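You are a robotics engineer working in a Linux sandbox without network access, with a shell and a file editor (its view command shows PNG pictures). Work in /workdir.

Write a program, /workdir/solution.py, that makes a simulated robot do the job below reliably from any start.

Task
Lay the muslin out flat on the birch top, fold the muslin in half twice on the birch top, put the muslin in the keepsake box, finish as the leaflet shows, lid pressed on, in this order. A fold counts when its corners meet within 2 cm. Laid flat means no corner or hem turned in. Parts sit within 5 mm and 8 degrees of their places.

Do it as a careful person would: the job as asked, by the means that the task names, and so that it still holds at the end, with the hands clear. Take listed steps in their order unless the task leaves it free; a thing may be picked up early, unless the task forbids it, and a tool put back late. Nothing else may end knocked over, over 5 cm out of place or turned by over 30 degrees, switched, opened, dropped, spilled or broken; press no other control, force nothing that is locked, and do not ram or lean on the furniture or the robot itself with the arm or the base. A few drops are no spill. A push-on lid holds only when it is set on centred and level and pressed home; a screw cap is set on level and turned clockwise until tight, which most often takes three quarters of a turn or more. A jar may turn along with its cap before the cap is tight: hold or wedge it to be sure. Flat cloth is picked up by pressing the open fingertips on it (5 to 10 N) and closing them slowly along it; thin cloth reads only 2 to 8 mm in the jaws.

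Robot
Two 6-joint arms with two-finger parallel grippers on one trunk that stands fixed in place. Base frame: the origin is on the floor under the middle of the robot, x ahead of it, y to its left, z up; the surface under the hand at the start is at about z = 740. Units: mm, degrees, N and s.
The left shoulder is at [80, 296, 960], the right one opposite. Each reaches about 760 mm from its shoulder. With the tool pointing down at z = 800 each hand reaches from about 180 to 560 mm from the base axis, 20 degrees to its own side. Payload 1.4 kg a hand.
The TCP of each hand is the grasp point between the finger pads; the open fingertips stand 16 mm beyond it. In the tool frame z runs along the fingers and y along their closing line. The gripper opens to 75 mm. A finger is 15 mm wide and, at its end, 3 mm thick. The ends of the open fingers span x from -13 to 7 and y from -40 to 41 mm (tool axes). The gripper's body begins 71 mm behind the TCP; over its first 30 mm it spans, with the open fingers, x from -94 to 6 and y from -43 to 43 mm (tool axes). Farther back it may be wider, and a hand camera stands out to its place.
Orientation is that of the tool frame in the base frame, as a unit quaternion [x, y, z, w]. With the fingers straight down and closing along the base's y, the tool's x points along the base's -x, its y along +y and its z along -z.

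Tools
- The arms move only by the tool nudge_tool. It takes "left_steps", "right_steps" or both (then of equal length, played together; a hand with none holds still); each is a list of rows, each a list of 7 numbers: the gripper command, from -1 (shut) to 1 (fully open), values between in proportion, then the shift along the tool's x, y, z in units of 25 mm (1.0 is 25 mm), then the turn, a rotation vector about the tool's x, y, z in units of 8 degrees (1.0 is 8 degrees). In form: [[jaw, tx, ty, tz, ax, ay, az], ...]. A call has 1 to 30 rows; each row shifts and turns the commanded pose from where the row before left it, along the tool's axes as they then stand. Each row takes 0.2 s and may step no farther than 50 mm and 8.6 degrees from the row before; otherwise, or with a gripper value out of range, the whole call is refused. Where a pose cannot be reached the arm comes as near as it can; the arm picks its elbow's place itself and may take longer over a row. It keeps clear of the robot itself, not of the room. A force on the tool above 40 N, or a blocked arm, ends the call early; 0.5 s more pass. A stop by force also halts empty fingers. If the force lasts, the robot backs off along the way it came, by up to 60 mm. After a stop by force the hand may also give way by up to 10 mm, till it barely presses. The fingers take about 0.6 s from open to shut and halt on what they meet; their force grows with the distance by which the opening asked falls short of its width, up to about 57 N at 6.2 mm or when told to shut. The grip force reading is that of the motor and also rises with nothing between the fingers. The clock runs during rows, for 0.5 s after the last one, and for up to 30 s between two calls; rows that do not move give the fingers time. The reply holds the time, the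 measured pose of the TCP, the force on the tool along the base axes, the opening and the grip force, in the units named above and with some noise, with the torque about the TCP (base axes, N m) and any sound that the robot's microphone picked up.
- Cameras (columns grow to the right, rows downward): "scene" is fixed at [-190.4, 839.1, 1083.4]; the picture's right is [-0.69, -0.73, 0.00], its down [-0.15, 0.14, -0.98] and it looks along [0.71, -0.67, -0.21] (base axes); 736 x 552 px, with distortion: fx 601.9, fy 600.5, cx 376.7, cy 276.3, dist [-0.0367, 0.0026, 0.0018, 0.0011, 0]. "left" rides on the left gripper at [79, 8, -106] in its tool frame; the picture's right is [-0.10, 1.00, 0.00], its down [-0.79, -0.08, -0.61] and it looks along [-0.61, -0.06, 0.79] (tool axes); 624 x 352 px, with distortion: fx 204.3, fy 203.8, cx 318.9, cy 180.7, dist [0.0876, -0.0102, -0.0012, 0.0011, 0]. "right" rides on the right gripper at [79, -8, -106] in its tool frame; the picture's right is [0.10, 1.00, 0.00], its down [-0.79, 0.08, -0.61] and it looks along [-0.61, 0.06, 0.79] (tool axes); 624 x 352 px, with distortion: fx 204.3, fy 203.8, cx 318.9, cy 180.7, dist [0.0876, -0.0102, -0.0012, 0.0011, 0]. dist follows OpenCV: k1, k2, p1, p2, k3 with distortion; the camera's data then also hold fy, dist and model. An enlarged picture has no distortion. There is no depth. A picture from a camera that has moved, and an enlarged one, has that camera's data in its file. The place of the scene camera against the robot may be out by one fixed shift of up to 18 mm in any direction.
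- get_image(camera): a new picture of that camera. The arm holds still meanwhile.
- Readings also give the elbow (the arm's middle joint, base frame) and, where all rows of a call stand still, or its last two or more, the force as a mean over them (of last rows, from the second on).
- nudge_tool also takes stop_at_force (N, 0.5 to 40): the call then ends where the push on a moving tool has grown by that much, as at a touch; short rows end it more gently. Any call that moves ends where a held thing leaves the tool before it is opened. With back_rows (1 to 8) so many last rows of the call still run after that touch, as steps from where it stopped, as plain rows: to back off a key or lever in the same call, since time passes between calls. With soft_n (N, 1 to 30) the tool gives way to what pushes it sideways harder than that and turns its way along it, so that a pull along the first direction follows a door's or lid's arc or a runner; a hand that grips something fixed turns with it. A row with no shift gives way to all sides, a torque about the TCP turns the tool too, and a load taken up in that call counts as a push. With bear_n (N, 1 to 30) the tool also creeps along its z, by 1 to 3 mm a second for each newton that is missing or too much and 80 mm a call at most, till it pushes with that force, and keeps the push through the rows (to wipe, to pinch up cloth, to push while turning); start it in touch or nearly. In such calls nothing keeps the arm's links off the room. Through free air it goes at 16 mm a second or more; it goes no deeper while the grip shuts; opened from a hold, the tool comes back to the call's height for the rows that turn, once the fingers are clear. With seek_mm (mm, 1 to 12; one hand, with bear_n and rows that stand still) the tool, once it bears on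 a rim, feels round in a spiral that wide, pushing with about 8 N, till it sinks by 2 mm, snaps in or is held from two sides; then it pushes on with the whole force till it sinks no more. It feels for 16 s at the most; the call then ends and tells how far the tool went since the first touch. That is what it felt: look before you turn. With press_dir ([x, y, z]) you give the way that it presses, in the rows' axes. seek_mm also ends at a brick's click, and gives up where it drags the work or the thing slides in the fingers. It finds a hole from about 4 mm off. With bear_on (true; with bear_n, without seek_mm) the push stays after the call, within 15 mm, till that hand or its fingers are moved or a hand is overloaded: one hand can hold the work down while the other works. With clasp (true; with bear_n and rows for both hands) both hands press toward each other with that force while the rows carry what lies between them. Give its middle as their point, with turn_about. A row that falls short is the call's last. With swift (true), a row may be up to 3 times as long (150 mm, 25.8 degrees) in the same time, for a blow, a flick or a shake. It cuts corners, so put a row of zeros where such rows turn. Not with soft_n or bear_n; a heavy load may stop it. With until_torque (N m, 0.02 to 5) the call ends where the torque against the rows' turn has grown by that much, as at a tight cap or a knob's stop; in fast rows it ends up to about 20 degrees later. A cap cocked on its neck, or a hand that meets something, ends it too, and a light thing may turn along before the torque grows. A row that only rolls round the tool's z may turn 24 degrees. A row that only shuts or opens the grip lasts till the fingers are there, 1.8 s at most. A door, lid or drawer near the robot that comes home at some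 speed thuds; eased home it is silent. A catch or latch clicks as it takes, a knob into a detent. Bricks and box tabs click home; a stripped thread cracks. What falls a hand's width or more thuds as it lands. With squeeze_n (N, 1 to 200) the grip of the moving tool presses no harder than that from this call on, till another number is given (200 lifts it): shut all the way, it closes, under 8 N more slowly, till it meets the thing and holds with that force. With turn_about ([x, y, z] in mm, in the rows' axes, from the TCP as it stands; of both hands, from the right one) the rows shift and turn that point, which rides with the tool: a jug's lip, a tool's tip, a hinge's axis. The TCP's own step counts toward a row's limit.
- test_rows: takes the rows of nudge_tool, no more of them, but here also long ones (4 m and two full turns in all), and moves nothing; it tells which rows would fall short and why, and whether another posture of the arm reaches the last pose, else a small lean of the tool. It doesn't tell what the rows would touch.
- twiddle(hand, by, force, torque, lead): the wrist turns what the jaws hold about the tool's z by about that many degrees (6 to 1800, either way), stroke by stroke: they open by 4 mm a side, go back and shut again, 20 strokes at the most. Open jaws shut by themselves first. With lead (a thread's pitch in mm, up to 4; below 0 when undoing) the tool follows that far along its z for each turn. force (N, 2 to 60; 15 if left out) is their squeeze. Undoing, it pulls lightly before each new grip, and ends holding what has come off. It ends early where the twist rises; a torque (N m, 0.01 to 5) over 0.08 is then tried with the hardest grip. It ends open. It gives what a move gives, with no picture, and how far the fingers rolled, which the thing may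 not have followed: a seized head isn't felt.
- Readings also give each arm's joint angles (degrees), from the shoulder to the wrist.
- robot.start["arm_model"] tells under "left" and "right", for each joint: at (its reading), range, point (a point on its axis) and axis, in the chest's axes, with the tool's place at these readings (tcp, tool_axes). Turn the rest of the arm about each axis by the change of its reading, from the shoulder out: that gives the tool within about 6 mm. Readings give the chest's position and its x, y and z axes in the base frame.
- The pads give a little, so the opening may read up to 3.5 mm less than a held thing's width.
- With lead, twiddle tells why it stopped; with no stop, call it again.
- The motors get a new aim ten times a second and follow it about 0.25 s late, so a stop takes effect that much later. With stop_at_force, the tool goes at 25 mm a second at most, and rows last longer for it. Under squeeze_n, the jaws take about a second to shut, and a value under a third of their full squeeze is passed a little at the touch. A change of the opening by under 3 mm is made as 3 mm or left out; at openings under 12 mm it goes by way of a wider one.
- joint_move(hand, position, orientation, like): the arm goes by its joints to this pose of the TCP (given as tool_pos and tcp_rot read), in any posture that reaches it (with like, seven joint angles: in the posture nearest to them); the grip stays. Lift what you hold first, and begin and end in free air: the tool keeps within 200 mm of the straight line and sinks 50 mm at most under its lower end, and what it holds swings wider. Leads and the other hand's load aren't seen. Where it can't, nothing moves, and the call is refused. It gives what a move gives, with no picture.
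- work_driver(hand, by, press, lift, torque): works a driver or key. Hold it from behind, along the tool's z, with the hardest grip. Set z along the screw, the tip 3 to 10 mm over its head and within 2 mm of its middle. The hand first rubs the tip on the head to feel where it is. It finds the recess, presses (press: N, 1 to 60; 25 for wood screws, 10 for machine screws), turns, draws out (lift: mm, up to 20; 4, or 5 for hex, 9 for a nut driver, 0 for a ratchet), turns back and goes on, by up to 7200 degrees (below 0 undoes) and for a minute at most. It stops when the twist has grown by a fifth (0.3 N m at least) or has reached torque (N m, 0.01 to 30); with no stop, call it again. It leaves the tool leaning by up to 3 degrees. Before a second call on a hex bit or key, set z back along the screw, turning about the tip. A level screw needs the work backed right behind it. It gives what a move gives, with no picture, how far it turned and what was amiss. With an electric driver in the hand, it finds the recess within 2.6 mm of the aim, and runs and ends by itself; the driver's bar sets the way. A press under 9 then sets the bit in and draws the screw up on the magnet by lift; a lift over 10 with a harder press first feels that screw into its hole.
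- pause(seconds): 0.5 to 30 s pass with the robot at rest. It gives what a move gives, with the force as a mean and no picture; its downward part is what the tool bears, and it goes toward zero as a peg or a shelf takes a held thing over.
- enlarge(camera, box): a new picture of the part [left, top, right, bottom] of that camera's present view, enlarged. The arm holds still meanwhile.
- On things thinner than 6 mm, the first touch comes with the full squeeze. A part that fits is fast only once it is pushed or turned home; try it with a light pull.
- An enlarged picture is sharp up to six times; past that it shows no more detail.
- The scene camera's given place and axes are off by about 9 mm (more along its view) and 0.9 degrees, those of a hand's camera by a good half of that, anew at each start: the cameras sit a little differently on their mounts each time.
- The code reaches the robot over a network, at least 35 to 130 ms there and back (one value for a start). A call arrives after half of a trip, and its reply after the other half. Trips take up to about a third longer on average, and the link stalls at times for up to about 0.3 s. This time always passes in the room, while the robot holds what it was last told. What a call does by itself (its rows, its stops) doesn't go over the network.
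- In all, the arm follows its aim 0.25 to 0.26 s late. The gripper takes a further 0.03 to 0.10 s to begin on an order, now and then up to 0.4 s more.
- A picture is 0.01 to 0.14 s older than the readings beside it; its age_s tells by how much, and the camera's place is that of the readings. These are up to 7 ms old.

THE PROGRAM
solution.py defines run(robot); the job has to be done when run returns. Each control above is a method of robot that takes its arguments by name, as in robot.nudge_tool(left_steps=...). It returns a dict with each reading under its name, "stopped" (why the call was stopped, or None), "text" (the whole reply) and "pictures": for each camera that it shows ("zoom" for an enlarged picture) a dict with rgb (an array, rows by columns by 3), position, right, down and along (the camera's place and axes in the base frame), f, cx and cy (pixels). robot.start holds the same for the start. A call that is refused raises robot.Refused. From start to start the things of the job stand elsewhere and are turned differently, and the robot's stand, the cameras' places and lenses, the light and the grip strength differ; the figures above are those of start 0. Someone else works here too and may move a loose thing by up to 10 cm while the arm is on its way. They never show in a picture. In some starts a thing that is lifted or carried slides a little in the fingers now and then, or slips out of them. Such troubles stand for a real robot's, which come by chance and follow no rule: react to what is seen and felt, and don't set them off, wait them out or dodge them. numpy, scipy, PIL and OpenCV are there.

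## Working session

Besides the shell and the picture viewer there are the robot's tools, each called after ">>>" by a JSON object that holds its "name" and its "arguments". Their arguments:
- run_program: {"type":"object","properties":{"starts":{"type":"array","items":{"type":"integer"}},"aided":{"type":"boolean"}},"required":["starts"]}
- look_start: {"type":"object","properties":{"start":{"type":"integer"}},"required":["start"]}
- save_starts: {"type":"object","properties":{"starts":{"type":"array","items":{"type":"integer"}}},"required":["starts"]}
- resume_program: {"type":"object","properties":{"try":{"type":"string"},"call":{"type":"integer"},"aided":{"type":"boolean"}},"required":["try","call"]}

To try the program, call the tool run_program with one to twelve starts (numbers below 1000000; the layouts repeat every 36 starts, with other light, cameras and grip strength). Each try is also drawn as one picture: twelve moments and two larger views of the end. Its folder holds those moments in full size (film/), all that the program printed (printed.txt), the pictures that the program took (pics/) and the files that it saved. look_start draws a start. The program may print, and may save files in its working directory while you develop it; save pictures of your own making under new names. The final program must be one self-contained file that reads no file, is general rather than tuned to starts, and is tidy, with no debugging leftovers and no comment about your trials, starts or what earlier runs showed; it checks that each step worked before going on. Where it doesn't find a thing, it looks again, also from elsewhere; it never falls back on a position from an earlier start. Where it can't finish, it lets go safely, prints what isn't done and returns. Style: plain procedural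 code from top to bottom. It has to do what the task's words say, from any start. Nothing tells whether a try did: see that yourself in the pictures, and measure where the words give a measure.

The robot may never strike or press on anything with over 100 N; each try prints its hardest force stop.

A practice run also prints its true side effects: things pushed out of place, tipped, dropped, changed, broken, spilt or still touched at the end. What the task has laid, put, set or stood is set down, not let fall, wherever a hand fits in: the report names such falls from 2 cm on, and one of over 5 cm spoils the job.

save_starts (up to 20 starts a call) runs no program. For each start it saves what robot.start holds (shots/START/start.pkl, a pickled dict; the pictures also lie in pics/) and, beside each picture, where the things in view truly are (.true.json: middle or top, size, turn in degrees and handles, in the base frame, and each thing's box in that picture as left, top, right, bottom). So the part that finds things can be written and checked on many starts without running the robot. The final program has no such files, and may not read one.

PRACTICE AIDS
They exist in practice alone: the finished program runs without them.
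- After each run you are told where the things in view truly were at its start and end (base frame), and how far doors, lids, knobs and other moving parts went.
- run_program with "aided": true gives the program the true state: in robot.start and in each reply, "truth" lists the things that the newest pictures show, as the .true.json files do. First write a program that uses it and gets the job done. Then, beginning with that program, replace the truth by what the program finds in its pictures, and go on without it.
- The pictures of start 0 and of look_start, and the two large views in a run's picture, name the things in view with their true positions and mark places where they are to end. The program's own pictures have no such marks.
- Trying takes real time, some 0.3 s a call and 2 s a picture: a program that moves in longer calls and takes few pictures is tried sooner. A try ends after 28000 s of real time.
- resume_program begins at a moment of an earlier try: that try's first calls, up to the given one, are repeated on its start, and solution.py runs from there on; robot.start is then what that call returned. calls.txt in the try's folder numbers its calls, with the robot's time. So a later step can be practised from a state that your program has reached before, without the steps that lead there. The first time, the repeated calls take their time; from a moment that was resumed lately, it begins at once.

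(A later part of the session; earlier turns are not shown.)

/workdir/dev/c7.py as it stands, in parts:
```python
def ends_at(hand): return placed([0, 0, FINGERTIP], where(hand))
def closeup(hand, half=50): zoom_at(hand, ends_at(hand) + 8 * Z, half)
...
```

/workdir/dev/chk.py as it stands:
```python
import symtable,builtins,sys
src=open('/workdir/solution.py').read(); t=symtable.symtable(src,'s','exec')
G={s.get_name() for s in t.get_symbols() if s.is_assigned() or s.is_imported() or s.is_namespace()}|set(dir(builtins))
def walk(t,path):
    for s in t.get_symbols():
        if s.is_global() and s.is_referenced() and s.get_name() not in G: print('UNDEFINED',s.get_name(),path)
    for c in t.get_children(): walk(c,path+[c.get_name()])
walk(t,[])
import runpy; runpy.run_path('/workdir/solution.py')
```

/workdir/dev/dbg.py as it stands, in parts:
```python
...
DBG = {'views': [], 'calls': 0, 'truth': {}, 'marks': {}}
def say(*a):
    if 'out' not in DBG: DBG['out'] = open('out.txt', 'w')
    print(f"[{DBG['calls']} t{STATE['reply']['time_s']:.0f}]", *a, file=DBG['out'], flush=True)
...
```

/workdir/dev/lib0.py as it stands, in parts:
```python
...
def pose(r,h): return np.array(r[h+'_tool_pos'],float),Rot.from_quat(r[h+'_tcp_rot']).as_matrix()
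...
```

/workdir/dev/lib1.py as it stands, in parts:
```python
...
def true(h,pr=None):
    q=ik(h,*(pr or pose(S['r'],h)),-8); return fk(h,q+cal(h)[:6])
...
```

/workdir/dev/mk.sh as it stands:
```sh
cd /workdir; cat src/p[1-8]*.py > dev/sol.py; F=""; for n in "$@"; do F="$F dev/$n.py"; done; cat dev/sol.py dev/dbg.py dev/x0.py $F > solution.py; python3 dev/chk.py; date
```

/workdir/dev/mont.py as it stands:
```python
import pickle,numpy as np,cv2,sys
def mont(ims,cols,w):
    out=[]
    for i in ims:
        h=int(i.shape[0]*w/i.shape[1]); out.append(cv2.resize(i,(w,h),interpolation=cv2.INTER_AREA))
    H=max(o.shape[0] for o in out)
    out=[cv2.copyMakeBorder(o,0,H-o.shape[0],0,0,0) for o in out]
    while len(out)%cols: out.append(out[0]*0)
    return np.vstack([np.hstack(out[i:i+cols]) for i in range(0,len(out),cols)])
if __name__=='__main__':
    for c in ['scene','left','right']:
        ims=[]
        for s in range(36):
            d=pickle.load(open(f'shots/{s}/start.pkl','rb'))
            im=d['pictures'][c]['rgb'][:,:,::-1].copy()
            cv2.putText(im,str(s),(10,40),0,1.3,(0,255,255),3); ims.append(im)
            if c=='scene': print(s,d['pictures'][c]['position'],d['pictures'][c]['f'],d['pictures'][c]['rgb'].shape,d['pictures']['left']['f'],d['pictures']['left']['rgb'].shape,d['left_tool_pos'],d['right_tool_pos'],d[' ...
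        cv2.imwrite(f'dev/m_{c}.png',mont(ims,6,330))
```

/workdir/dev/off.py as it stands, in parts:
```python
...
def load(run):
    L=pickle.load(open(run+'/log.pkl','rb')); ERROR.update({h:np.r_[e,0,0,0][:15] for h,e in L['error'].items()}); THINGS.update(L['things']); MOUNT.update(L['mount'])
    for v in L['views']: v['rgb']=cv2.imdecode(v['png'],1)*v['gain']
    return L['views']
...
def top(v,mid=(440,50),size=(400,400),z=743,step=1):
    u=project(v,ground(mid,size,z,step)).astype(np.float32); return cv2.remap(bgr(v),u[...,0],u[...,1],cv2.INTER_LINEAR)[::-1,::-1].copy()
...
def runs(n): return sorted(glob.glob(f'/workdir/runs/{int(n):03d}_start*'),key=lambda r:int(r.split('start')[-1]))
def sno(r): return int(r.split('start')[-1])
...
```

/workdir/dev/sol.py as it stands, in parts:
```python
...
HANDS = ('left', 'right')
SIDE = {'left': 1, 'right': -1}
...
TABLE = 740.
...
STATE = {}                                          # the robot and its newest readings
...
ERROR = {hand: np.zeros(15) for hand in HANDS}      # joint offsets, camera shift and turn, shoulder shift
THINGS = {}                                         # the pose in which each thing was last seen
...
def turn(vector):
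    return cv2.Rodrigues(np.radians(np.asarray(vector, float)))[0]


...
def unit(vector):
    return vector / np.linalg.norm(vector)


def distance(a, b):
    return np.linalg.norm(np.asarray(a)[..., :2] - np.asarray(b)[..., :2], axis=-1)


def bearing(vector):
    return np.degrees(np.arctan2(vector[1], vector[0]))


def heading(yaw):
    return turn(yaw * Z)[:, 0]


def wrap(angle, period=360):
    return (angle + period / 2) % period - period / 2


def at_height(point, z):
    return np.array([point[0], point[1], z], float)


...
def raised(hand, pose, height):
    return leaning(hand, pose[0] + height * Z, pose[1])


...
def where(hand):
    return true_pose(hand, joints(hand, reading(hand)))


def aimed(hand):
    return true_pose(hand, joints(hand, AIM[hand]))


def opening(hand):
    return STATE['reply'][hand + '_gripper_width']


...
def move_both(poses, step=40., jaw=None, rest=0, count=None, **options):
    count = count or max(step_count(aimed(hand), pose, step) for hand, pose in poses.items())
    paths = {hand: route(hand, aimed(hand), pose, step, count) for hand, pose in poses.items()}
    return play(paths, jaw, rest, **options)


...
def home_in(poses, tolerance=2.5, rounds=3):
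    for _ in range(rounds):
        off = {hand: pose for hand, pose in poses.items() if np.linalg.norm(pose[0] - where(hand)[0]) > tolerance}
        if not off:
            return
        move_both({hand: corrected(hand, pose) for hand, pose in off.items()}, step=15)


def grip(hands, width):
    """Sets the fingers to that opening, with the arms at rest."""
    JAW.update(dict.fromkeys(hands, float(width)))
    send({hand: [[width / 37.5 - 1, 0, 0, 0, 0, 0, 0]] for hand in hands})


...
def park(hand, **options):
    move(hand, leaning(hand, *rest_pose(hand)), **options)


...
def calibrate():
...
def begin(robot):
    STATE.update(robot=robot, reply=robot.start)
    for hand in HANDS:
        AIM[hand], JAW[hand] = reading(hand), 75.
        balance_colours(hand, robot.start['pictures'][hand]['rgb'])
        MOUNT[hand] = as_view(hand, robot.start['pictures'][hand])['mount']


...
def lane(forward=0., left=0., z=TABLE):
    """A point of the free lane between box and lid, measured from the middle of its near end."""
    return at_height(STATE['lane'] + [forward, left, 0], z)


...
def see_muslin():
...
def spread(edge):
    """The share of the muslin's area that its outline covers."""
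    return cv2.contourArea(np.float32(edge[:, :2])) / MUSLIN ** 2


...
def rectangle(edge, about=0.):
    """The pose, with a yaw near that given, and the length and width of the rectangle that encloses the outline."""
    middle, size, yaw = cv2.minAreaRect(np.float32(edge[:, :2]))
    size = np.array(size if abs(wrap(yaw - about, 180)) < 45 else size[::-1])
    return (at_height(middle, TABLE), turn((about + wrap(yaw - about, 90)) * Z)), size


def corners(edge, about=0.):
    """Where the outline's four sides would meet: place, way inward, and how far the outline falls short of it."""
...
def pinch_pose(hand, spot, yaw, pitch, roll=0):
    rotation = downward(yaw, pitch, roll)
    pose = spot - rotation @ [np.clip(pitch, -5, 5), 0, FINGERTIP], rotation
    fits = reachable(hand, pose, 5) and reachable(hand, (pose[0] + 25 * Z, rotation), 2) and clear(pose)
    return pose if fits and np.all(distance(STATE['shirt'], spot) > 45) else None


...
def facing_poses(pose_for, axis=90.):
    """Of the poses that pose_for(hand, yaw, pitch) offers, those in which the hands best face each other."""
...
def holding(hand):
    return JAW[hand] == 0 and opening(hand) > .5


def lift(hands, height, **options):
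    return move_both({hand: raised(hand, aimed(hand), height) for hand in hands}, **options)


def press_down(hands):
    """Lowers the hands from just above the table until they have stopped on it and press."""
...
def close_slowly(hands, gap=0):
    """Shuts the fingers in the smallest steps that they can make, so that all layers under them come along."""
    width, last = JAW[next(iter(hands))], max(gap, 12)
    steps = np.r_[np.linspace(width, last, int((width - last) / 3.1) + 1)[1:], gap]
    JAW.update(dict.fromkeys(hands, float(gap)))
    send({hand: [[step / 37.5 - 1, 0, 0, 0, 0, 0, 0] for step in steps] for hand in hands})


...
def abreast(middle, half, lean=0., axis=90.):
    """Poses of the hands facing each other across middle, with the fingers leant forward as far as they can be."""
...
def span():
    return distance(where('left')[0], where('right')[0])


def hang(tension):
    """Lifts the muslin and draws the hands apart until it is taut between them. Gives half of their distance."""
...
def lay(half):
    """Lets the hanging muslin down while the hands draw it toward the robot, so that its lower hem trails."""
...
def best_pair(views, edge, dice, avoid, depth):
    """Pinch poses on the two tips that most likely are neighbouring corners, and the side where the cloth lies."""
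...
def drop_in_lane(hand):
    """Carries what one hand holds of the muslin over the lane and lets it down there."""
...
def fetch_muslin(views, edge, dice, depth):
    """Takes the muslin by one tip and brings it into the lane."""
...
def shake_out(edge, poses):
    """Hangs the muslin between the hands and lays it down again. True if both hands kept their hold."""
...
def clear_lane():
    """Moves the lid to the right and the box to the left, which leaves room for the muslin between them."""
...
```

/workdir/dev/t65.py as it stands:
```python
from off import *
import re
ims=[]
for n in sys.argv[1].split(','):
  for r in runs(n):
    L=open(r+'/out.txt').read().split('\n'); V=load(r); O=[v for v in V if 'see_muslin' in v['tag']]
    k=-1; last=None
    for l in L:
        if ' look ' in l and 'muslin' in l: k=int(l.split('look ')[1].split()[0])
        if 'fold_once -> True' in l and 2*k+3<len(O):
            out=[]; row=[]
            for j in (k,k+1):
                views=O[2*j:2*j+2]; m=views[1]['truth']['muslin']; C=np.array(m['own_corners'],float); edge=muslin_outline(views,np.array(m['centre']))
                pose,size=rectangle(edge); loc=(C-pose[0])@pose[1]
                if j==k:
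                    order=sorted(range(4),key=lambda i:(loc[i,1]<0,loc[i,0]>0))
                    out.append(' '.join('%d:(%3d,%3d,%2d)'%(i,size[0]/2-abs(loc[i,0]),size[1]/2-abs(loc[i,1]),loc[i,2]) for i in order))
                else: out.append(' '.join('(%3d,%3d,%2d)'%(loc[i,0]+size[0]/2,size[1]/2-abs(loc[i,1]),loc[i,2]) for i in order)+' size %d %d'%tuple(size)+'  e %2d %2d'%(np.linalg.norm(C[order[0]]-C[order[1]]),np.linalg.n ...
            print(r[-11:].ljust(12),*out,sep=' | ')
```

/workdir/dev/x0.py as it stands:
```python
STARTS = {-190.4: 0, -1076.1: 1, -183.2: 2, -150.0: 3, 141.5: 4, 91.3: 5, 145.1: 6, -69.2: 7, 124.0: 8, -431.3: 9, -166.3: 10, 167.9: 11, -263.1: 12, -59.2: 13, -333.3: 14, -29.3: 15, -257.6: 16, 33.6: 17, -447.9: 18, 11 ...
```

```bash
cd /workdir; grep -H "ERR\|MEET twice\|MEET once\|MEET stowed" runs/11[6-9]*/out.txt runs/12[01]*/out.txt | sed 's/runs\///; s/\/out.txt//' | cut -c1-170; cd dev; python3 t65.py 075,121 | cut -c1-200
```

```text
116_start1:[405 t540] MEET stowed [27. 20. 29. 15. 31. 36.]
118_start3:[376 t509] MEET stowed [31. 15. 10. 20. 21. 10.]
119_start2:[346 t452] MEET stowed [ 6. 20. 11. 18. 17. 30.]
120_start35:[384 t470] MEET twice [18. 15.  9.  5. 21. 20.]
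120_start35:[405 t506] MEET stowed [79. 75. 83.  6. 18. 15.]
121_start0:[238 t296] MEET once [271. 251.   7.  21. 269. 249.]
121_start0:[323 t413] MEET twice [272. 253.   5.  20. 270. 251.]
121_start0:[327 t418] MEET stowed [272. 253.   5.  20. 270. 251.]
121_start15:[303 t374] MEET once [269. 273.  19.   5. 254. 258.]
121_start15:[362 t459] MEET twice [154. 158. 147.   4.  39.  41.]
121_start15:[362 t459] ERR twice [[46, 104, -6], [-5, -42, 4], [-6, -44, 6], [-35, -18, -4]]
121_start15:[366 t464] MEET stowed [154. 158. 147.   4.  39.  41.]
121_start2:[172 t207] MEET once [272. 279.   6.  18. 266. 273.]
121_start2:[218 t275] MEET twice [11.  7. 16. 18. 12. 21.]
121_start2:[218 t275] ERR twice [[-2, -5, 0], [8, 1, -1], [-8, -7, -1], [2, 11, 2]]
121_start2:[276 t357] MEET stowed [  7.  16. 173.  19. 178. 181.]
121_start24:[305 t392] MEET once [259. 272.   8.  28. 258. 271.]
121_start24:[391 t517] MEET twice [65. 20.  9. 62. 62. 11.]
121_start24:[391 t517] ERR twice [[-5, -19, -4], [-13, 44, 10], [14, -11, -4], [3, -14, -4]]
121_start24:[447 t595] MEET stowed [126. 204. 131. 180. 104. 110.]
121_start33:[218 t266] MEET once [267. 371. 241. 241. 340. 256.]
121_start33:[233 t290] MEET once [270. 291.  36.  22. 234. 255.]
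121_start33:[238 t298] MEET twice [270. 291.  36.  22. 234. 255.]
121_start33:[242 t303] MEET stowed [270. 291.  36.  22. 234. 255.]
121_start4:[344 t445] MEET once [255. 346. 214. 237. 346. 271.]
121_start6:[338 t444] MEET once [267. 277.   6.  10. 262. 272.]
121_start6:[436 t581] MEET twice [264. 282.   9.  19. 255. 274.]
121_start6:[440 t586] MEET stowed [264. 282.   9.  19. 255. 274.]
121_start8:[293 t369] MEET once [262. 258.   8.  15. 266. 262.]
121_start8:[340 t439] MEET twice [155. 153. 148.  14.  20.  18.]
121_start8:[340 t439] ERR twice [[35, 108, -6], [-9, -41, -6], [-6, -39, 8], [-20, -29, 4]]
121_start8:[344 t444] MEET stowed [155. 153. 148.  14.  20.  18.]
/075_start1  | 3:(  0,  6, 1) 0:( -1,  3, 1) 2:(  9,  0, 9) 1:(  2,  1, 1) | (134,  5, 1) (139,  6, 1) (129,  0, 3) (136,  4, 1) size 138 281  e  5  8
/075_start1  | 3:(  0,  6, 1) 0:( -1,  5, 1) 2:( 15, -1, 8) 1:(  2,  1, 1) | (132,  9, 5) (138,  5, 6) (121, -1, 1) (136,  4, 1) size 139 281  e  7 16
/075_start2  | 3:(  1,  3, 1) 0:(  1,  5, 3) 2:(  9,  9, 1) 1:(  1,  1, 2) | (129,  6, 5) (133,  5, 7) (114,  1, 3) (130,  1, 2) size 135 279  e  4 16
/075_start2  | 0:( -2,  3, 1) 1:(  1, 11, 9) 3:(  0,  0, 1) 2:(  1, 12, 2) | (132,  0, 1) (137, 13,10) (136,  2, 5) (132,  4, 5) size 139 278  e 16  4
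/075_start2  | 3:(  2, 26, 1) 0:( -2,  1, 1) 2:(  0, -1, 8) 1:(  7, 13, 4) | (128, 19, 4) (134,  1, 2) (114, -1, 1) (131, 18, 4) size 136 283  e 19 26
/075_start3  | 0:(  4,  0,13) 3:(  4,  7, 9) 1:( 14,  3,14) 2:(  4,  4, 9) | (131,  1, 1) (132, 10,10) (127,  2, 1) (130,  2,10) size 135 278  e 12  9
/075_start3  | 0:(  9,  1,16) 3:(  1, 14, 1) 1:(  8,  3,16) 2:(  2,  1, 7) | (106,  1, 1) (136, 25, 1) (108, 10, 1) (118, -2, 7) size 132 286  e 37 16
/075_start3  | 3:(  3,  5, 1) 2:(  0,  7, 6) 0:(  4,  5, 2) 1:(  7,  2, 3) | (109,  0, 1) (150, 14, 6) (131, 11, 1) (132, -1, 4) size 148 280  e 43 13
/075_start4  | 1:(  6, 12,10) 0:(  0,  8, 5) 2:(  3,  6, 9) 3:(  6,  5,17) | (132, 10, 1) (132,  6,12) (124,  0, 1) (128,  9,21) size 137 278  e 11 22
/075_start4  | 3:(  0,  7, 1) 0:( 11,  0, 1) 2:(  9,  4,13) 1:( 15,  7, 1) | (113,  1, 6) (122,  7, 1) (123, 13, 4) (130,  4, 1) size 136 283  e 11 11
/075_start4  | 1:(  1,  7, 6) 0:(  5,  6,11) 2:(  9,  2,11) 3:(  6,  3,14) | (129,  8, 1) (135, 14,18) (123,  4, 1) (128,  5,18) size 138 279  e 19 17
/075_start7  | 3:( -1,  5, 1) 0:(  0,  3, 5) 2:(  9,  3, 1) 1:( 14,  9, 1) | (125,  5,13) (133,  8,18) (127,  5, 4) (128, 12, 5) size 137 280  e  9  7
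/075_start9  | 3:( 10, 12,15) 0:(  2,  6,10) 2:(  1,  4, 8) 1:(  8,  9,11) | (119, 16, 0) (134,  7,19) (128,  1, 9) (127, 11,19) size 138 280  e 25 14
/075_start9  | 3:( 13,  9, 7) 0:(  2,  2, 6) 2:(  9, -1,11) 1:(  5, 13, 5) | (105,  8, 1) (133,  2, 5) (102,  0, 1) (132, 14, 4) size 135 280  e 28 32
/075_start9  | 0:(  0,  2, 4) 1:(  4, 13, 3) 3:(  9,  8,18) 2:( 16, 15, 8) | (118,  2, 1) (128, 14, 3) (103, 19, 1) (124, 23,12) size 134 284  e 15 24
075_start17  | 3:(  7,  0,11) 0:( -1,  9, 2) 2:( 17,  6,14) 1:(  1, -2, 1) | (132,  1, 1) (137,  8, 5) (136,  5, 1) (134, -2, 1) size 136 281  e  9  8
075_start17  | 2:(  1,  4, 6) 1:(  6,  5,11) 3:(  2, 11, 1) 0:(  2,  0, 4) | (121,  2, 1) (132, 11,11) (121, 13, 7) (131,  0, 5) size 135 284  e 17 17
075_start17  | 0:(  6,  3,21) 3:(  9,  8, 1) 1:(  3,  3, 4) 2:(  7,  0, 7) | (129, -1, 1) (132, 14, 4) (128,  3, 4) (126,  0,13) size 138 276  e 16 10
075_start35  | 0:(  1,  0, 1) 3:(  0,  3, 1) 1:(  5,  5,14) 2:(  2,  0, 4) | (130,  3, 4) (133,  2, 5) (126,  2, 1) (132,  1, 4) size 137 280  e  3  6
075_start35  | 3:( 20,  5,13) 2:(  5,  6, 2) 0:( -2,  1, 1) 1:( 12, 15,16) | (116, 24, 1) (119,  0, 6) (131,  1, 9) (126, 27,17) size 137 285  e 24 27
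075_start35  | 2:(  1,  0, 4) 3:( 12, 12, 1) 1:(  3, 15, 1) 0:(  7,  3,13) | (131,  2, 6) (116, 19, 4) (129, 14,13) (118,  1,14) size 134 286  e 22 17
/121_start0  | 3:(  3,  1, 1) 0:( -1,  2, 1) 2:( 13, 28, 3) 1:( 12,  6, 1) | (128,  2, 6) (134,  1, 9) (118, 28,11) (117,  8,18) size 135 279  e  6 21
/121_start2  | 3:(  0,  2, 1) 0:(  2,  2, 4) 2:(  4,  4, 3) 1:(  7,  2, 1) | (130,  8, 2) (131,  2, 4) (113,  1, 3) (130,  8, 5) size 136 282  e  6 18
/121_start6  | 3:(  2,  5, 1) 0:(  0,  5, 3) 2:( 14,  1,14) 1:( 10,  6, 1) | (132,  9, 4) (134,  4, 6) (126,  0, 1) (129, 10, 1) size 139 282  e  5 10
/121_start8  | 0:(  1, 14, 2) 3:(  7,  9, 1) 1:( 14,  2,15) 2:(  3,  7,13) | (124, 13,12) (129,  9, 9) (132,  4, 1) (135,  8,15) size 137 279  e  7 14
121_start15  | 0:(  0,  4, 1) 3:(  6, 16,15) 1:(  2,  7, 1) 2:(  1,  4, 2) | (132,  3, 3) (134, 18,14) (136,  8,10) (135,  4,12) size 137 280  e 18  4
121_start24  | 1:( 22, 18, 1) 2:(  1,  5,12) 0:(  0,  0, 1) 3:( -1,  5, 1) | (115, 19, 4) (136,  6,17) (129,  0, 1) (137,  1, 1) size 137 279  e 28  8
121_start33  | 3:( 16, 21, 1) 0:(  0,  5, 2) 2:(  5,  1, 2) 1:( 11,  6, 1) | (128, 35, 7) (124,  0, 4) (132,  1, 1) (137, 22, 4) size 137 291  e 36 22
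```

```bash
cd /workdir/dev; cat off.py st3.py vl3.py vs.py vw.py res.py; python3 - <<'E'
import json
d=json.load(open('/workdir/shots/0/pics/000_scene.true.json')) if __import__('os').path.exists('/workdir/shots/0/pics/000_scene.true.json') else None
print(d)
E
ls /workdir/shots/0 /workdir/shots/0/pics; python3 st3.py 121 | cut -c1-200
```

```text
import sys,pickle,json,glob; sys.path.insert(0,'/workdir/dev')
import sol
from sol import *
from mont import mont
np.set_printoptions(precision=1,suppress=True,linewidth=220)
def truth(s):
    T={}
    for c in ['scene','left','right']:
        for t in json.load(open(f'/workdir/shots/{s%36}/pics/000_{c}.true.json'))['things']: T.setdefault(t['name'],t)
    return T
def load(run):
    L=pickle.load(open(run+'/log.pkl','rb')); ERROR.update({h:np.r_[e,0,0,0][:15] for h,e in L['error'].items()}); THINGS.update(L['things']); MOUNT.update(L['mount'])
    for v in L['views']: v['rgb']=cv2.imdecode(v['png'],1)*v['gain']
    return L['views']
def bgr(v): return np.clip(v['rgb'][:,:,::-1]*135,0,255).astype(np.uint8).copy()
def top(v,mid=(440,50),size=(400,400),z=743,step=1):
    u=project(v,ground(mid,size,z,step)).astype(np.float32); return cv2.remap(bgr(v),u[...,0],u[...,1],cv2.INTER_LINEAR)[::-1,::-1].copy()
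def label(im,t): cv2.putText(im,str(t),(4,16),0,.55,(0,255,255),2); return im
def runs(n): return sorted(glob.glob(f'/workdir/runs/{int(n):03d}_start*'),key=lambda r:int(r.split('start')[-1]))
def sno(r): return int(r.split('start')[-1])
def load10(r):
    V=load(r); e,t=pickle.load(open(r+'/cal.pkl','rb')); ERROR.update(e); THINGS.update(t); return V
import re,sys,glob
for f in sorted([f for r in sys.argv[1].split(',') for f in glob.glob(f'/workdir/runs/{int(r):03d}_start*/out.txt')],key=lambda f:int(f.split('start')[-1].split('/')[0])):
    s=f.split('start')[-1].split('/')[0]; o=[]
    for l in open(f):
        if '!!' in l: o.append('!'+('S' if 'left the' in l else 'F' if 'force' in l else 'R' if 'as far' in l or 'short' in l else '?'))
        elif ' look ' in l and 'muslin' in l: o.append(l.split('look ')[1].split()[0]+':'+l.split(') ')[-1].split()[0][1:])
        elif ' gaps ' in l: o.append('g'+l.split('gaps')[1].split('off')[0].replace('.','').replace('[ ','[').replace('  ',' ').strip().replace(' ',','))
        elif 'take_end' in l: o.append(('T' if 'True' in l else 't')+('n' if ' -1 ' in l else 'f')+''.join(c for c,w in (('<','left'),('>','right')) if w in l))
        elif 'smooth_corner' in l: o.append('S'+('n' if '(-1' in l else 'f')+('<' if 'left' in l else '>'))
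        elif 'fold_' in l or 'stow_' in l: o.append('F' if 'True' in l else 'f')
        elif 'variant' in l: o.append('('+l.split('variant ')[1].strip()+')')
        elif '  pinch False' in l: o.append('x')
        elif '  side' in l: o.append('s'+l.split()[-1][:-2])
        elif 'shake_out ->' in l: o.append(('L' if 'True' in l else 'l')+('-' if '[-1' in l else ''))
        elif 'pull_corner ->' in l: o.append(('C' if '-> True' in l else 'c')+('h' if 'True]' in l else ''))
        elif 'MEET' in l: o.append(l.split('MEET')[1].strip().replace('. ',' '))
        elif 'fetch' in l or 'FLAT' in l or 'Error' in l or 'fold_' in l: o.append(' '.join(l.split()[2:5]))
    print(s,' '.join(o))
from off import *
# vl3.py RUN s:a:b,s:a:b N   sequence of looks, with the pinch places
import re
ims=[]; N=int(sys.argv[3])
for sk in sys.argv[2].split(','):
    s,A,B=map(int,sk.split(':')); r=f'../runs/{int(sys.argv[1]):03d}_start{s}'; V=load(r); O=[v for v in V if 'see_muslin' in v['tag']]
    STATE.update(pickle.load(open(r+'/log.pkl','rb'))['state']); mid=lane(170); P={}; n=-1
    for l in open(r+'/out.txt'):
        if ' look ' in l and 'muslin' in l: n=int(l.split('look ')[1].split()[0])
        if '  pinch ' in l: P[n]=('True' in l,[[float(x) for x in m] for m in re.findall(r'array\(\[ *(-?[\d.]+), *(-?[\d.]+), *[\d.]+\]\), (-?\d+)',l)])
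    for k in range(A,min(B,len(O)//2)):
        m=O[2*k+1]['truth']['muslin']; a,b=(top(v,mid,(480,480),743) for v in O[2*k:2*k+2])
        im=np.where(((a.max(2)>70)&((np.arange(481)[None]<240)|(b.max(2)<70)))[...,None],a,b).copy(); im=np.clip((im.astype(float)-40)*1.3,0,255).astype(np.uint8)
        px=lambda p:(int(240-(p[1]-mid[1])),int(240-(p[0]-mid[0])))
        for j,c in enumerate(m['own_corners']): cv2.circle(im,px(c),4,(0,0,255),-1); cv2.putText(im,f'{j}',px(c),0,1,(0,0,255),2)
        ok,ps=P.get(k,(0,[]))
        for x,y,w in ps: cv2.line(im,px(np.array([x,y,0])+19*heading(w+90)),px(np.array([x,y,0])-19*heading(w+90)),(255,0,0) if ok else (255,0,255),4)
        cv2.putText(im,f"{s}.{k} {m.get('lies_open')}",(4,470),0,1.2,(0,255,255),3); ims.append(im)
cv2.imwrite("a.png",mont(ims,N,1380//N))
from off import *
# vs.py RUNS : zooms, then top views of each look and of the stowed state
ims=[]
for n in sys.argv[1].split(','):
  for r in ([f'../runs/{n}'] if 'start' in n else runs(n)):
    V=load(r); row=[]
    for v in V:
        if v.get('zoom'): row.append(cv2.resize(bgr(v)[:,70:-70],(300,220)))
    row=[row[int(i)] for i in sys.argv[2].split(',') if int(i)<len(row)] if sys.argv[2] else []
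    for v in ([v for v in V if 'see_muslin' in v['tag']][-2:-1]+[v for v in V if 'stowed' in v['tag']][-1:]):
        m=v['truth']['muslin']; mid=np.array(m['centre']); im=top(v,mid,(220,300),748,1)[:220,:300].copy()
        for j,c in enumerate(m['own_corners']): cv2.circle(im,(int(150-(c[1]-mid[1])),int(110-(c[0]-mid[0]))),2,(0,0,255),-1)
        row.append(im)
    N=len(sys.argv[2].split(','))*bool(sys.argv[2])+2; row+=[row[0]*0]*(N-len(row)); label(row[0],r[-12:].split('/')[-1]); ims+=row
K=int(sys.argv[3]) if len(sys.argv)>3 else N
cv2.imwrite('a.png',mont(ims,K,min(300,1500//K)))
from off import *
# vw.py RUNS TAG N : top views of the last view of each look with that tag
ims=[]; N=int(sys.argv[3])
for n in sys.argv[1].split(','):
  for r in ([f'../runs/{n}'] if 'start' in n else runs(n)):
    V=[v for v in load(r) if any(t in v['tag'] for t in sys.argv[2].split(',')) and not v.get('zoom')][1::2]; row=[]
    if len(sys.argv)>4: V=V[slice(*[int(x) if x else None for x in sys.argv[4].split(':')])]
    for v in V[:N]:
        m=v['truth']['muslin']; mid=np.array(m['centre']); im=top(v,mid,(330,330),744,1)[:330,:330].copy()
        for j,c in enumerate(m['own_corners']): cv2.circle(im,(int(165-(c[1]-mid[1])),int(165-(c[0]-mid[0]))),2,(0,0,255),-1)
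        row.append(im)
    if not row: continue
    row+=[row[0]*0]*(N-len(row)); label(row[0],r.split('/')[-1]); ims+=row
cv2.imwrite('a.png',mont(ims,N,min(330,1600//N)))
import pickle,sys,re
# res.py RUN_startN [MARK] | res.py RUN_startN:MARK RUN_startN:MARK ...
M=lambda r:pickle.load(open(f'/workdir/runs/{r}/log.pkl','rb'))['marks']
A=sys.argv[1:]
if len(A)==2 and ':' not in A[0]: A=[':'.join(A)]
if ':' not in A[0]: print({k:pickle.loads(v)['call'] for k,v in M(A[0]).items()}); sys.exit()
out={}
for a in A:
    r,m=a.split(':'); b=M(r)[m]; t=int(re.findall(r' t(\d+)\] MARK '+m+r'\n',open(f'/workdir/runs/{r}/out.txt').read())[-1])
    assert all(abs(t-u)>0 for u in out),'same time'; out[t]=b; print(a,'call',pickle.loads(b)['call'],'t',t)
open('/workdir/dev/x9.py','w').write(f'BLOB = {out!r}\n_restore = restore\ndef restore(robot, blobs):\n    b = blobs[min(blobs, key=lambda t: abs(t - robot.start["time_s"]))]; DBG["calls"] = pickle.loads(b)["call"]; _restore(robot, b)\n')
{'time_s': 0.0, 'things': [{'name': 'muslin', 'centre': [444.0, 51.0, 758.0], 'corners': [[455.0, 136.0, 743.0], [354.0, 88.0, 747.0], [417.0, -8.0, 752.0], [508.0, -1.0, 742.0]], 'top_z': 792.0, 'own_corners': [[354.0, 88.0, 747.0], [394.0, 5.0, 741.0], [508.0, -1.0, 742.0], [453.0, 124.0, 741.0]], 'lies_open': 0.21, 'box': [416, 307, 499, 355]}, {'name': 'birch top', 'top': [536.0, -5.0, 740.0], 'size': [970.0, 612.0], 'yaw': -90.0}, {'name': 'keepsake box inside', 'top': [375.0, 315.0, 744.0], 'size': [200.0, 200.0], 'yaw': -90.0}, {'name': 'little tray', 'centre': [563.0, -230.0, 756.0], 'size': [199.0, 56.0, 20.0], 'yaw': -98.0, 'tilt': 0, 'foot_top_z': [746.0, 766.0], 'box': [451, 280, 531, 307]}, {'name': 'tooth tin', 'centre': [582.0, -390.0, 757.0], 'size': [41.0, 41.0, 25.0], 'yaw': 61.0, 'tilt':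 16, 'foot_top_z': [738.0, 777.0], 'box': [515, 273, 533, 284]}, {'name': 'toy brick', 'centre': [463.0, -378.0, 758.0], 'size': [25.0, 45.0, 24.0], 'yaw': -91.0, 'tilt': 0, 'foot_top_z': [746.0, 770.0]}, {'name': 'keepsake lid', 'centre': [376.0, -148.0, 769.0], 'size': [216.0, 216.0, 47.0], 'yaw': -102.0, 'tilt': 2, 'foot_top_z': [740.0, 797.0], 'box': [468, 291, 573, 342]}, {'name': 'room light switch', 'centre': [300.0, -483.0, 1150.0], 'handles': [[300.0, -478.0, 1150.0]], 'moves': 'slides', 'axis': [0.0, -1.0, 0.0], 'now': -0.0, 'shut_open': [0.0, 4.0], 'box': [666, 102, 681, 116]}, {'name': 'keepsake box', 'centre': [375.0, 315.0, 775.0], 'size': [208.0, 208.0, 70.0], 'yaw': -90.0, 'tilt': 0, 'foot_top_z': [740.0, 810.0], 'box': [267, 317, 481, 447]}, {'name': 'lid board', 'centre': [434.0, -245.0, 743.0], 'size': [270.0, 320.0, 6.0], 'yaw': -98.0, 'tilt': 0, 'foot_top_z': [740.0, 746.0], 'box': [447, 285, 603, 310]}]}
/workdir/shots/0:
pics
start.pkl

/workdir/shots/0/pics:
000_left.json
000_left.png
000_left.true.json
000_right.json
000_right.png
000_right.true.json
000_scene.json
000_scene.png
000_scene.true.json
0 0:.21 s-1 x l 1:.22 g[-8,9,7,10] s-1 L 2:.62 s1 L 3:.86 g[11,3,7,7] x l 4:.94 g[8,8,6,8] FLAT F 5:.48 g[1,10,5,5] once [271 251   7  21 269 249.] watch [272 253   6  20 271 251.] watch [272 253   5 
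1 0:.26 s-1 L 1:.74 s1 L 2:.87 g[19,9,26,9] x l 3:.88 g[27,6,10,15] x l 4:.9 g[28,3,4,9] s x fetch_muslin -> False 5:.93 g[23,15,6,7] x l 6:.95 g[29,12,5,12] L 7:.37 s-1 x l 8:.36 s-1 L 9:.37 s-1 L 10
2 0:.22 s-1 L 1:.77 s1 L 2:.97 g[1,10,2,8] FLAT F 3:.49 g[2,3,4,11] once [272 279   6  18 266 273.] watch [273 281   6  18 267 275.] watch [11  7 16 18 12 21.] f twice [11  7 16 18 12 21.] watch [ 6 1
4 0:.21 s-1 x l 1:.24 s-1 L 2:.92 g[-1,9,23,6] x l 3:.9 g[-1,8,16,8] L 4:.88 s-1 L 5:.51 s-1 L 6:.6 s-1 L 7:.93 g[4,3,7,17] L 8:.88 s-1 L 9:.93 g[7,2,1,6] FLAT x f 10:.83 once [255 346 214 237 346 271
5 0:.21 s-1 x l 1:.23 s-1 x l 2:.25 s-1 !S x l 3:.26 s-1 x l 4:.27 s-1 fetch_muslin -> None 5:.3 s-1 L 6:.56 s-1 L 7:.57 s-1 L 8:.57 s1 L 9:.69 s1 L 10:.83 g[-4,9,19,15] !R !R !R L 11:.87 g[19,14,19,1
6 0:.27 s-1 L 1:.66 s-1 L 2:.96 g[7,11,3,4] L 3:.97 g[3,7,4,11] L 4:.94 g[17,12,3,8] x l 5:.94 g[12,25,7,11] x l 6:.94 g[13,27,14,9] L 7:.88 s-1 L 8:.88 g[2,3,11,6] L 9:.98 g[6,6,2,11] FLAT F 10:.5 g[
8 0:.22 s-1 L 1:.66 s1 L 2:.84 g[8,1,14,9] x l 3:.89 g[7,8,13,1] L 4:.87 s-1 L 5:.82 s-1 L 6:.88 s-1 L 7:.85 s-1 L 8:.97 g[10,10,12,5] FLAT F 9:.5 g[4,4,9,4] once [262 258   8  15 266 262.] watch [272
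9 0:.24 s-1 L 1:.76 s1 L 2:.72 s-1 L 3:.43 s-1 L 4:.47 s-1 L 5:.33 s1 fetch_muslin -> None 6:.31 s-1 L 7:.34 s-1 L 8:.27 s-1 L 9:.69 s-1 L 10:.74 s-1 L 11:.93 g[21,0,8,5] L flat') flat
15 !F 0:.24 s-1 x l 1:.27 s-1 !R L 2:.7 s-1 L 3:.73 s-1 x l 4:.71 s-1 !R L 5:.72 s-1 L 6:.67 s-1 L 7:.87 g[-6,3,4,11] L 8:.98 g[4,7,7,8] FLAT F 9:.5 g[4,4,7,7] once [269 273  19   5 254 258.] watch [2
24 0:.24 s-1 x l 1:.27 s-1 !R !R L 2:.76 s-1 x l 3:.83 s-1 L 4:.87 s-1 L 5:.41 s1 L 6:.79 s-1 L 7:.97 g[14,4,2,-2] FLAT F 8:.49 g[4,4,3,3] once [259 272   8  28 258 271.] watch [260 276   8  25 257 27
33 0:.27 s-1 L 1:.58 s-1 L 2:.53 s-1 L 3:.88 s1 L 4:.95 g[9,5,7,6] FLAT x f 5:.88 g[11,6,8,4] once [267 371 241 241 340 256.] F 6:.49 g[-1,5,7,10] once [270 291  36  22 234 255.] watch [270 291  36  2
35 0:.2 s-1 x l 1:.24 s-1 x l 2:.26 s-1 L 3:.58 s-1 x l 4:.66 s-1 x l 5:.74 s-1 L 6:.83 s-1 x l 7:.84 g[8,4,5,9] x l 8:.85 g[12,4,6,11] L 9:.88 s-1 x l 10:.89 s-1 L 11:.78 s-1 L flat') flat
```

```bash
cd /workdir/dev; python3 vl3.py 121 0:0:5,2:0:3,6:0:10,8:0:9,33:0:5 8
```

```text
(no output)
```

View /workdir/dev/a.png

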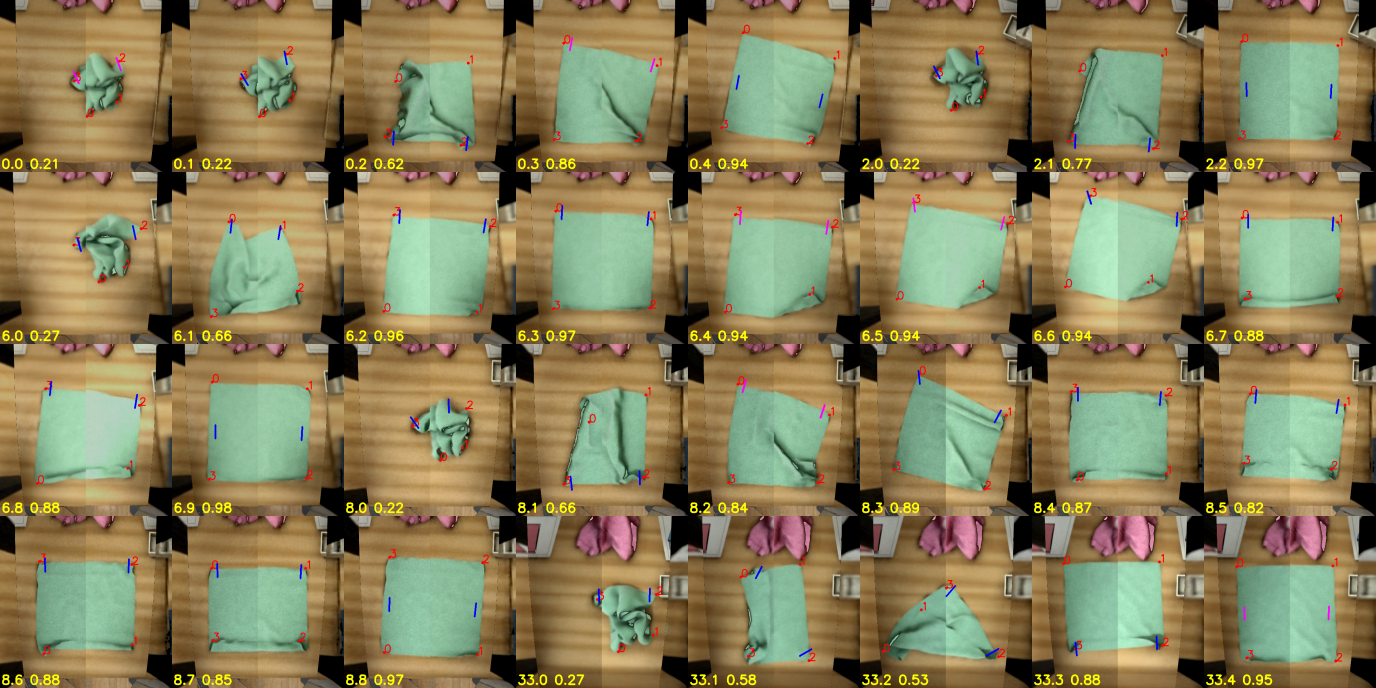

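```bash
cd /workdir
cd dev; cat > t70.py <<'E'
from off import *
for r in runs(121):
    L=pickle.load(open(r+'/log.pkl','rb')); ERROR.update(L['error']); STATE.update(L['state']); THINGS.update(L['things'])
    out=[]
    for fwd in (39,60):
      for lean in (30,60):
        P=abreast(lane(fwd,0,784),118,lean)
        out.append([round(float(np.degrees(np.arcsin(P[h][1][0,2])))) for h in HANDS])
    print(sno(r),STATE['lane'],out)
E
python3 t70.py; grep -h "span\|pinch" ../runs/121_start8/out.txt | cut -c1-200
```

```text
0 [269.6  91.  740. ] [[30, 30], [42, 60], [30, 30], [48, 60]]
1 [269.9  92.  740. ] [[30, 30], [39, 60], [30, 30], [48, 60]]
2 [269.8  97.2 740. ] [[30, 30], [39, 60], [30, 30], [45, 60]]
4 [268.8  90.7 740. ] [[30, 30], [39, 60], [30, 30], [45, 60]]
5 [271.6  -9.7 740. ] [[30, 30], [60, 60], [30, 30], [60, 60]]
6 [268.5  91.6 740. ] [[30, 30], [39, 60], [30, 30], [45, 60]]
8 [269.4  91.7 740. ] [[30, 30], [42, 60], [30, 30], [48, 60]]
9 [271.8  91.  740. ] [[30, 30], [48, 60], [30, 30], [57, 60]]
15 [255.   92.3 740. ] [[30, 30], [33, 60], [30, 30], [39, 60]]
24 [269.5  -8.6 740. ] [[30, 30], [60, 60], [30, 30], [60, 60]]
33 [255.  111.1 740. ] [[30, 30], [33, 60], [30, 30], [39, 60]]
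35 [269.6  91.7 740. ] [[30, 30], [39, 60], [30, 30], [45, 60]]
[118 t133]   pinch True [(2.0, 53.2), (2.0, 54.1)] (array([459., 134., 755.]), -55, 44) (array([506.,  39., 756.]), 91, 32)
[124 t140]   span 133 [(2.0, 54.0), (2.0, 54.2)]
[139 t160]   pinch True [(1.6, 53.9), (2.0, 53.9)] (array([290., 177., 757.]), -84, 8) (array([305., -14., 757.]), 92, 20)
[145 t168]   span 227 [(1.6, 54.0), (1.8, 54.1)]
[173 t209]   pinch False [(60.1, 0.1), (60.1, 0.0)] (array([562., 174., 757.]), -105, 8) (array([491., -45., 757.]), 71, 8)
[185 t222]   pinch True [(1.6, 53.4), (1.7, 54.3)] (array([586., 166., 756.]), -84, 32) (array([477., -54., 757.]), 62, 8)
[187 t226]   span 232 [(1.6, 53.9), (1.7, 53.9)]
[204 t248]   pinch True [(1.6, 54.1), (2.0, 54.6)] (array([539., 203., 757.]), -90, 8) (array([527., -27., 757.]), 86, 20)
[208 t253]   span 233 [(1.6, 54.2), (2.0, 53.5)]
[226 t276]   pinch True [(1.7, 54.0), (1.8, 54.0)] (array([533., 187., 757.]), -95, 8) (array([505., -42., 757.]), 81, 8)
[230 t281]   span 233 [(1.7, 54.2), (1.8, 53.8)]
[247 t303]   pinch True [(1.8, 54.1), (1.6, 54.0)] (array([542., 206., 757.]), -88, 8) (array([540., -28., 757.]), 88, 26)
[251 t309]   span 242 [(1.7, 53.9), (1.6, 54.3)]
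[266 t329]   pinch True [(1.6, 54.0), (1.8, 54.0)] (array([527., 205., 757.]), -89, 8) (array([524., -29., 757.]), 87, 20)
[270 t334]   span 239 [(1.6, 53.6), (1.8, 54.2)]
[286 t360]   pinch True [(2.0, 24.0), (1.8, 53.8)] (array([432., 205., 757.]), -92, 8) (array([417., -36., 757.]), 84, 8)
```

```bash
cd /workdir; cat > dev/e64.py <<'E'
RNG = np.random.default_rng()
DBG['extra'] = []
def slope_of(hand, inward):
    y = where(hand)[1][:, 1]
    return np.degrees(np.arcsin(y[2] * np.sign(y @ inward)))
def true_corners(): return np.array(DBG['truth']['muslin']['own_corners'], float)
def draw():
    return dict(s=float(RNG.choice([0, 2, 4, 6])), a=float(RNG.uniform(14, 32)))
def trial(hands, spots, inward, across, kept=None):
    """spots: the hem's point 14 from the side"""
    par = {h: draw() for h in hands}; width = float(RNG.choice([30, 38, 46])); slow = bool(RNG.integers(2)); hard = bool(RNG.integers(2))
    def pose_for(hand, yaw, pitch):
        if hand not in hands: return kept[hand] if pitch == 8 else None
        if abs(wrap(yaw - bearing(inward) - 90, 180)) > 20: return None
        sign = np.sign(heading(yaw + 90) @ inward)
        return pinch_pose(hand, spots[hand] + (par[hand]['a'] - width / 2) * sign * heading(yaw + 90), yaw, pitch, par[hand]['s'] * sign)
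    poses = facing_poses(pose_for, bearing(across))
    if not poses: return None
    poses = {h: poses[h] for h in hands}
    if not kept: move_both({hand: raised(hand, pose, 100) for hand, pose in poses.items()}, jaw=width)
    else: grip(hands, width)
    near = {h: (p[0] + 14 * Z, p[1]) for h, p in poses.items()}
    if not move_both(near, step=25): return None
    home_in(near, 2, 3)
    aims = {hand: aimed(hand) for hand in near}
    press_down(near)
    first = {h: slope_of(h, inward) for h in hands}
    for _ in range(2):
        fix = {}
        for h in hands:
            off = par[h]['s'] - slope_of(h, inward); p, R = aimed(h)
            fix[h] = at_height(p, where(h)[0][2] - (20 if hard else 11)), turn(off * np.cross(inward, Z)) @ R
        move_both(fix, step=6)
    C = true_corners(); recs = {}
    for h in hands:
        e = ends_at(h); i = np.argmin(distance(C, spots[h])); y = where(h)[1][:, 1]; y = y * np.sign(y @ inward)
        recs[h] = dict(par[h], hand=h, w=width, slow=slow, hard=hard, first=first[h], slope=slope_of(h, inward), corner=int(i), cz=C[i, 2] - 740, again=bool(kept),
                       inset=(C[i] - spots[h]) @ inward, at=(e + y * width / 2 - spots[h]) @ inward, ac=(e + y * width / 2 - C[i]) @ inward, side=abs((e - C[i]) @ across), z=e[2] - 740,
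                       pitch=np.degrees(np.arccos(-where(h)[1][2, 2])), x=e[0], n=STATE['n'], aimz=aimed(h)[0][2] - where(h)[0][2])
    close_slowly(near) if slow else grip(near, 0)
    for h in hands: recs[h].update(slope2=slope_of(h, inward), moved=(ends_at(h) + y * width / 2 - spots[h]) @ inward - recs[h]['at'])
    move_both(aims, step=12)
    closeup(hands[0], 45)
    C = true_corners()
    for h in hands:
        r = recs[h]; d = C[r['corner']] - ends_at(h)
        r.update(open=opening(h), dz=d[2], din=d @ inward, view=len(DBG['views']) - 1); DBG['extra'].append(r)
        say('   TRIAL', {k: round(float(v), 1) if isinstance(v, float) else v for k, v in r.items()})
    return {h: aimed(h) for h in HANDS}, recs
def test_flip(edge):
    found = corners(edge); across = unit(found[1, 'left'][0] - found[1, 'right'][0]); inward = np.cross(Z, across)
    spots = {h: found[1, h][0] - 14 * SIDE[h] * across for h in HANDS}
    hands, kept, last = list(HANDS), None, {}
    for _ in range(3):
        out = trial(hands, spots, inward, across, kept)
        if not out: break
        kept, recs = out; last.update(recs)
        hands = [h for h in HANDS if not holding(h)]
        if not hands: break
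        C = true_corners()
        for h in hands: spots[h] = at_height(C[recs[h]['corner']], TABLE) - 14 * SIDE[h] * across
    if hands or not all(map(holding, HANDS)):
        grip(HANDS, 60); lift(HANDS, 110, step=30); return out and {}
    half = hang(8)
    if not all(map(holding, HANDS)):
        held = [h for h in HANDS if holding(h)]
        for h in HANDS: last[h]['lost'] = h not in held
        if held: park(HANDS[held[0] == 'left'], jaw=75); drop_in_lane(held[0])
        return {}
    global LEAN
    LEAN = float(RNG.choice([30, 45]))
    for r in last.values(): r.update(lean=LEAN, span=span(), open2=opening(r['hand']))
    lay(half); LEAN = 30.
    return last
def main(robot):
    begin(robot); calibrate(); STATE['home'] = THINGS['box']; clear_lane()
    dice, before, stuck, near_cost, last = np.random.default_rng(0), 0, 0, 1.5, None
    while STATE['reply']['time_s'] < 620:
        views, edge = see_muslin()
        if last:
            C = true_corners(); far = sorted(range(4), key=lambda i: -C[i, 0])[:2]; pose, size = rectangle(edge); loc = (C - pose[0]) @ pose[1]
            for r in last.values():
                c = loc[r['corner']]; r['after'] = np.round([c[0] - (size[0] / 2 - 271), size[1] / 2 - abs(c[1]), c[2]]); r['area'] = spread(edge)
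                say('   AFTER', r['hand'], r['open'], r['after'])
        stuck, before = stuck + 1 if spread(edge) < before + .04 else 0, spread(edge)
        size = rectangle(edge)[1]
        last = test_flip(edge) if spread(edge) > .78 and size.min() > 215 and size.max() < 300 else None
        if last is not None: continue
        depth = 4 + 22 * (stuck > 1 and stuck % 2 == 0 and spread(edge) < .7)
        poses = best_pair(views, edge, lambda: dice.random() * min(stuck, 3), {1: near_cost}, depth)[0]
        if not poses or stuck % 5 == 4 and spread(edge) < .7: fetch_muslin(views, edge, dice.random, depth)
        elif shake_out(edge, poses): near_cost = 2.5
E
bash dev/mk.sh x1 x3 c5 c6 c7 e64
```

```text
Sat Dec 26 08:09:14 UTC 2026
```

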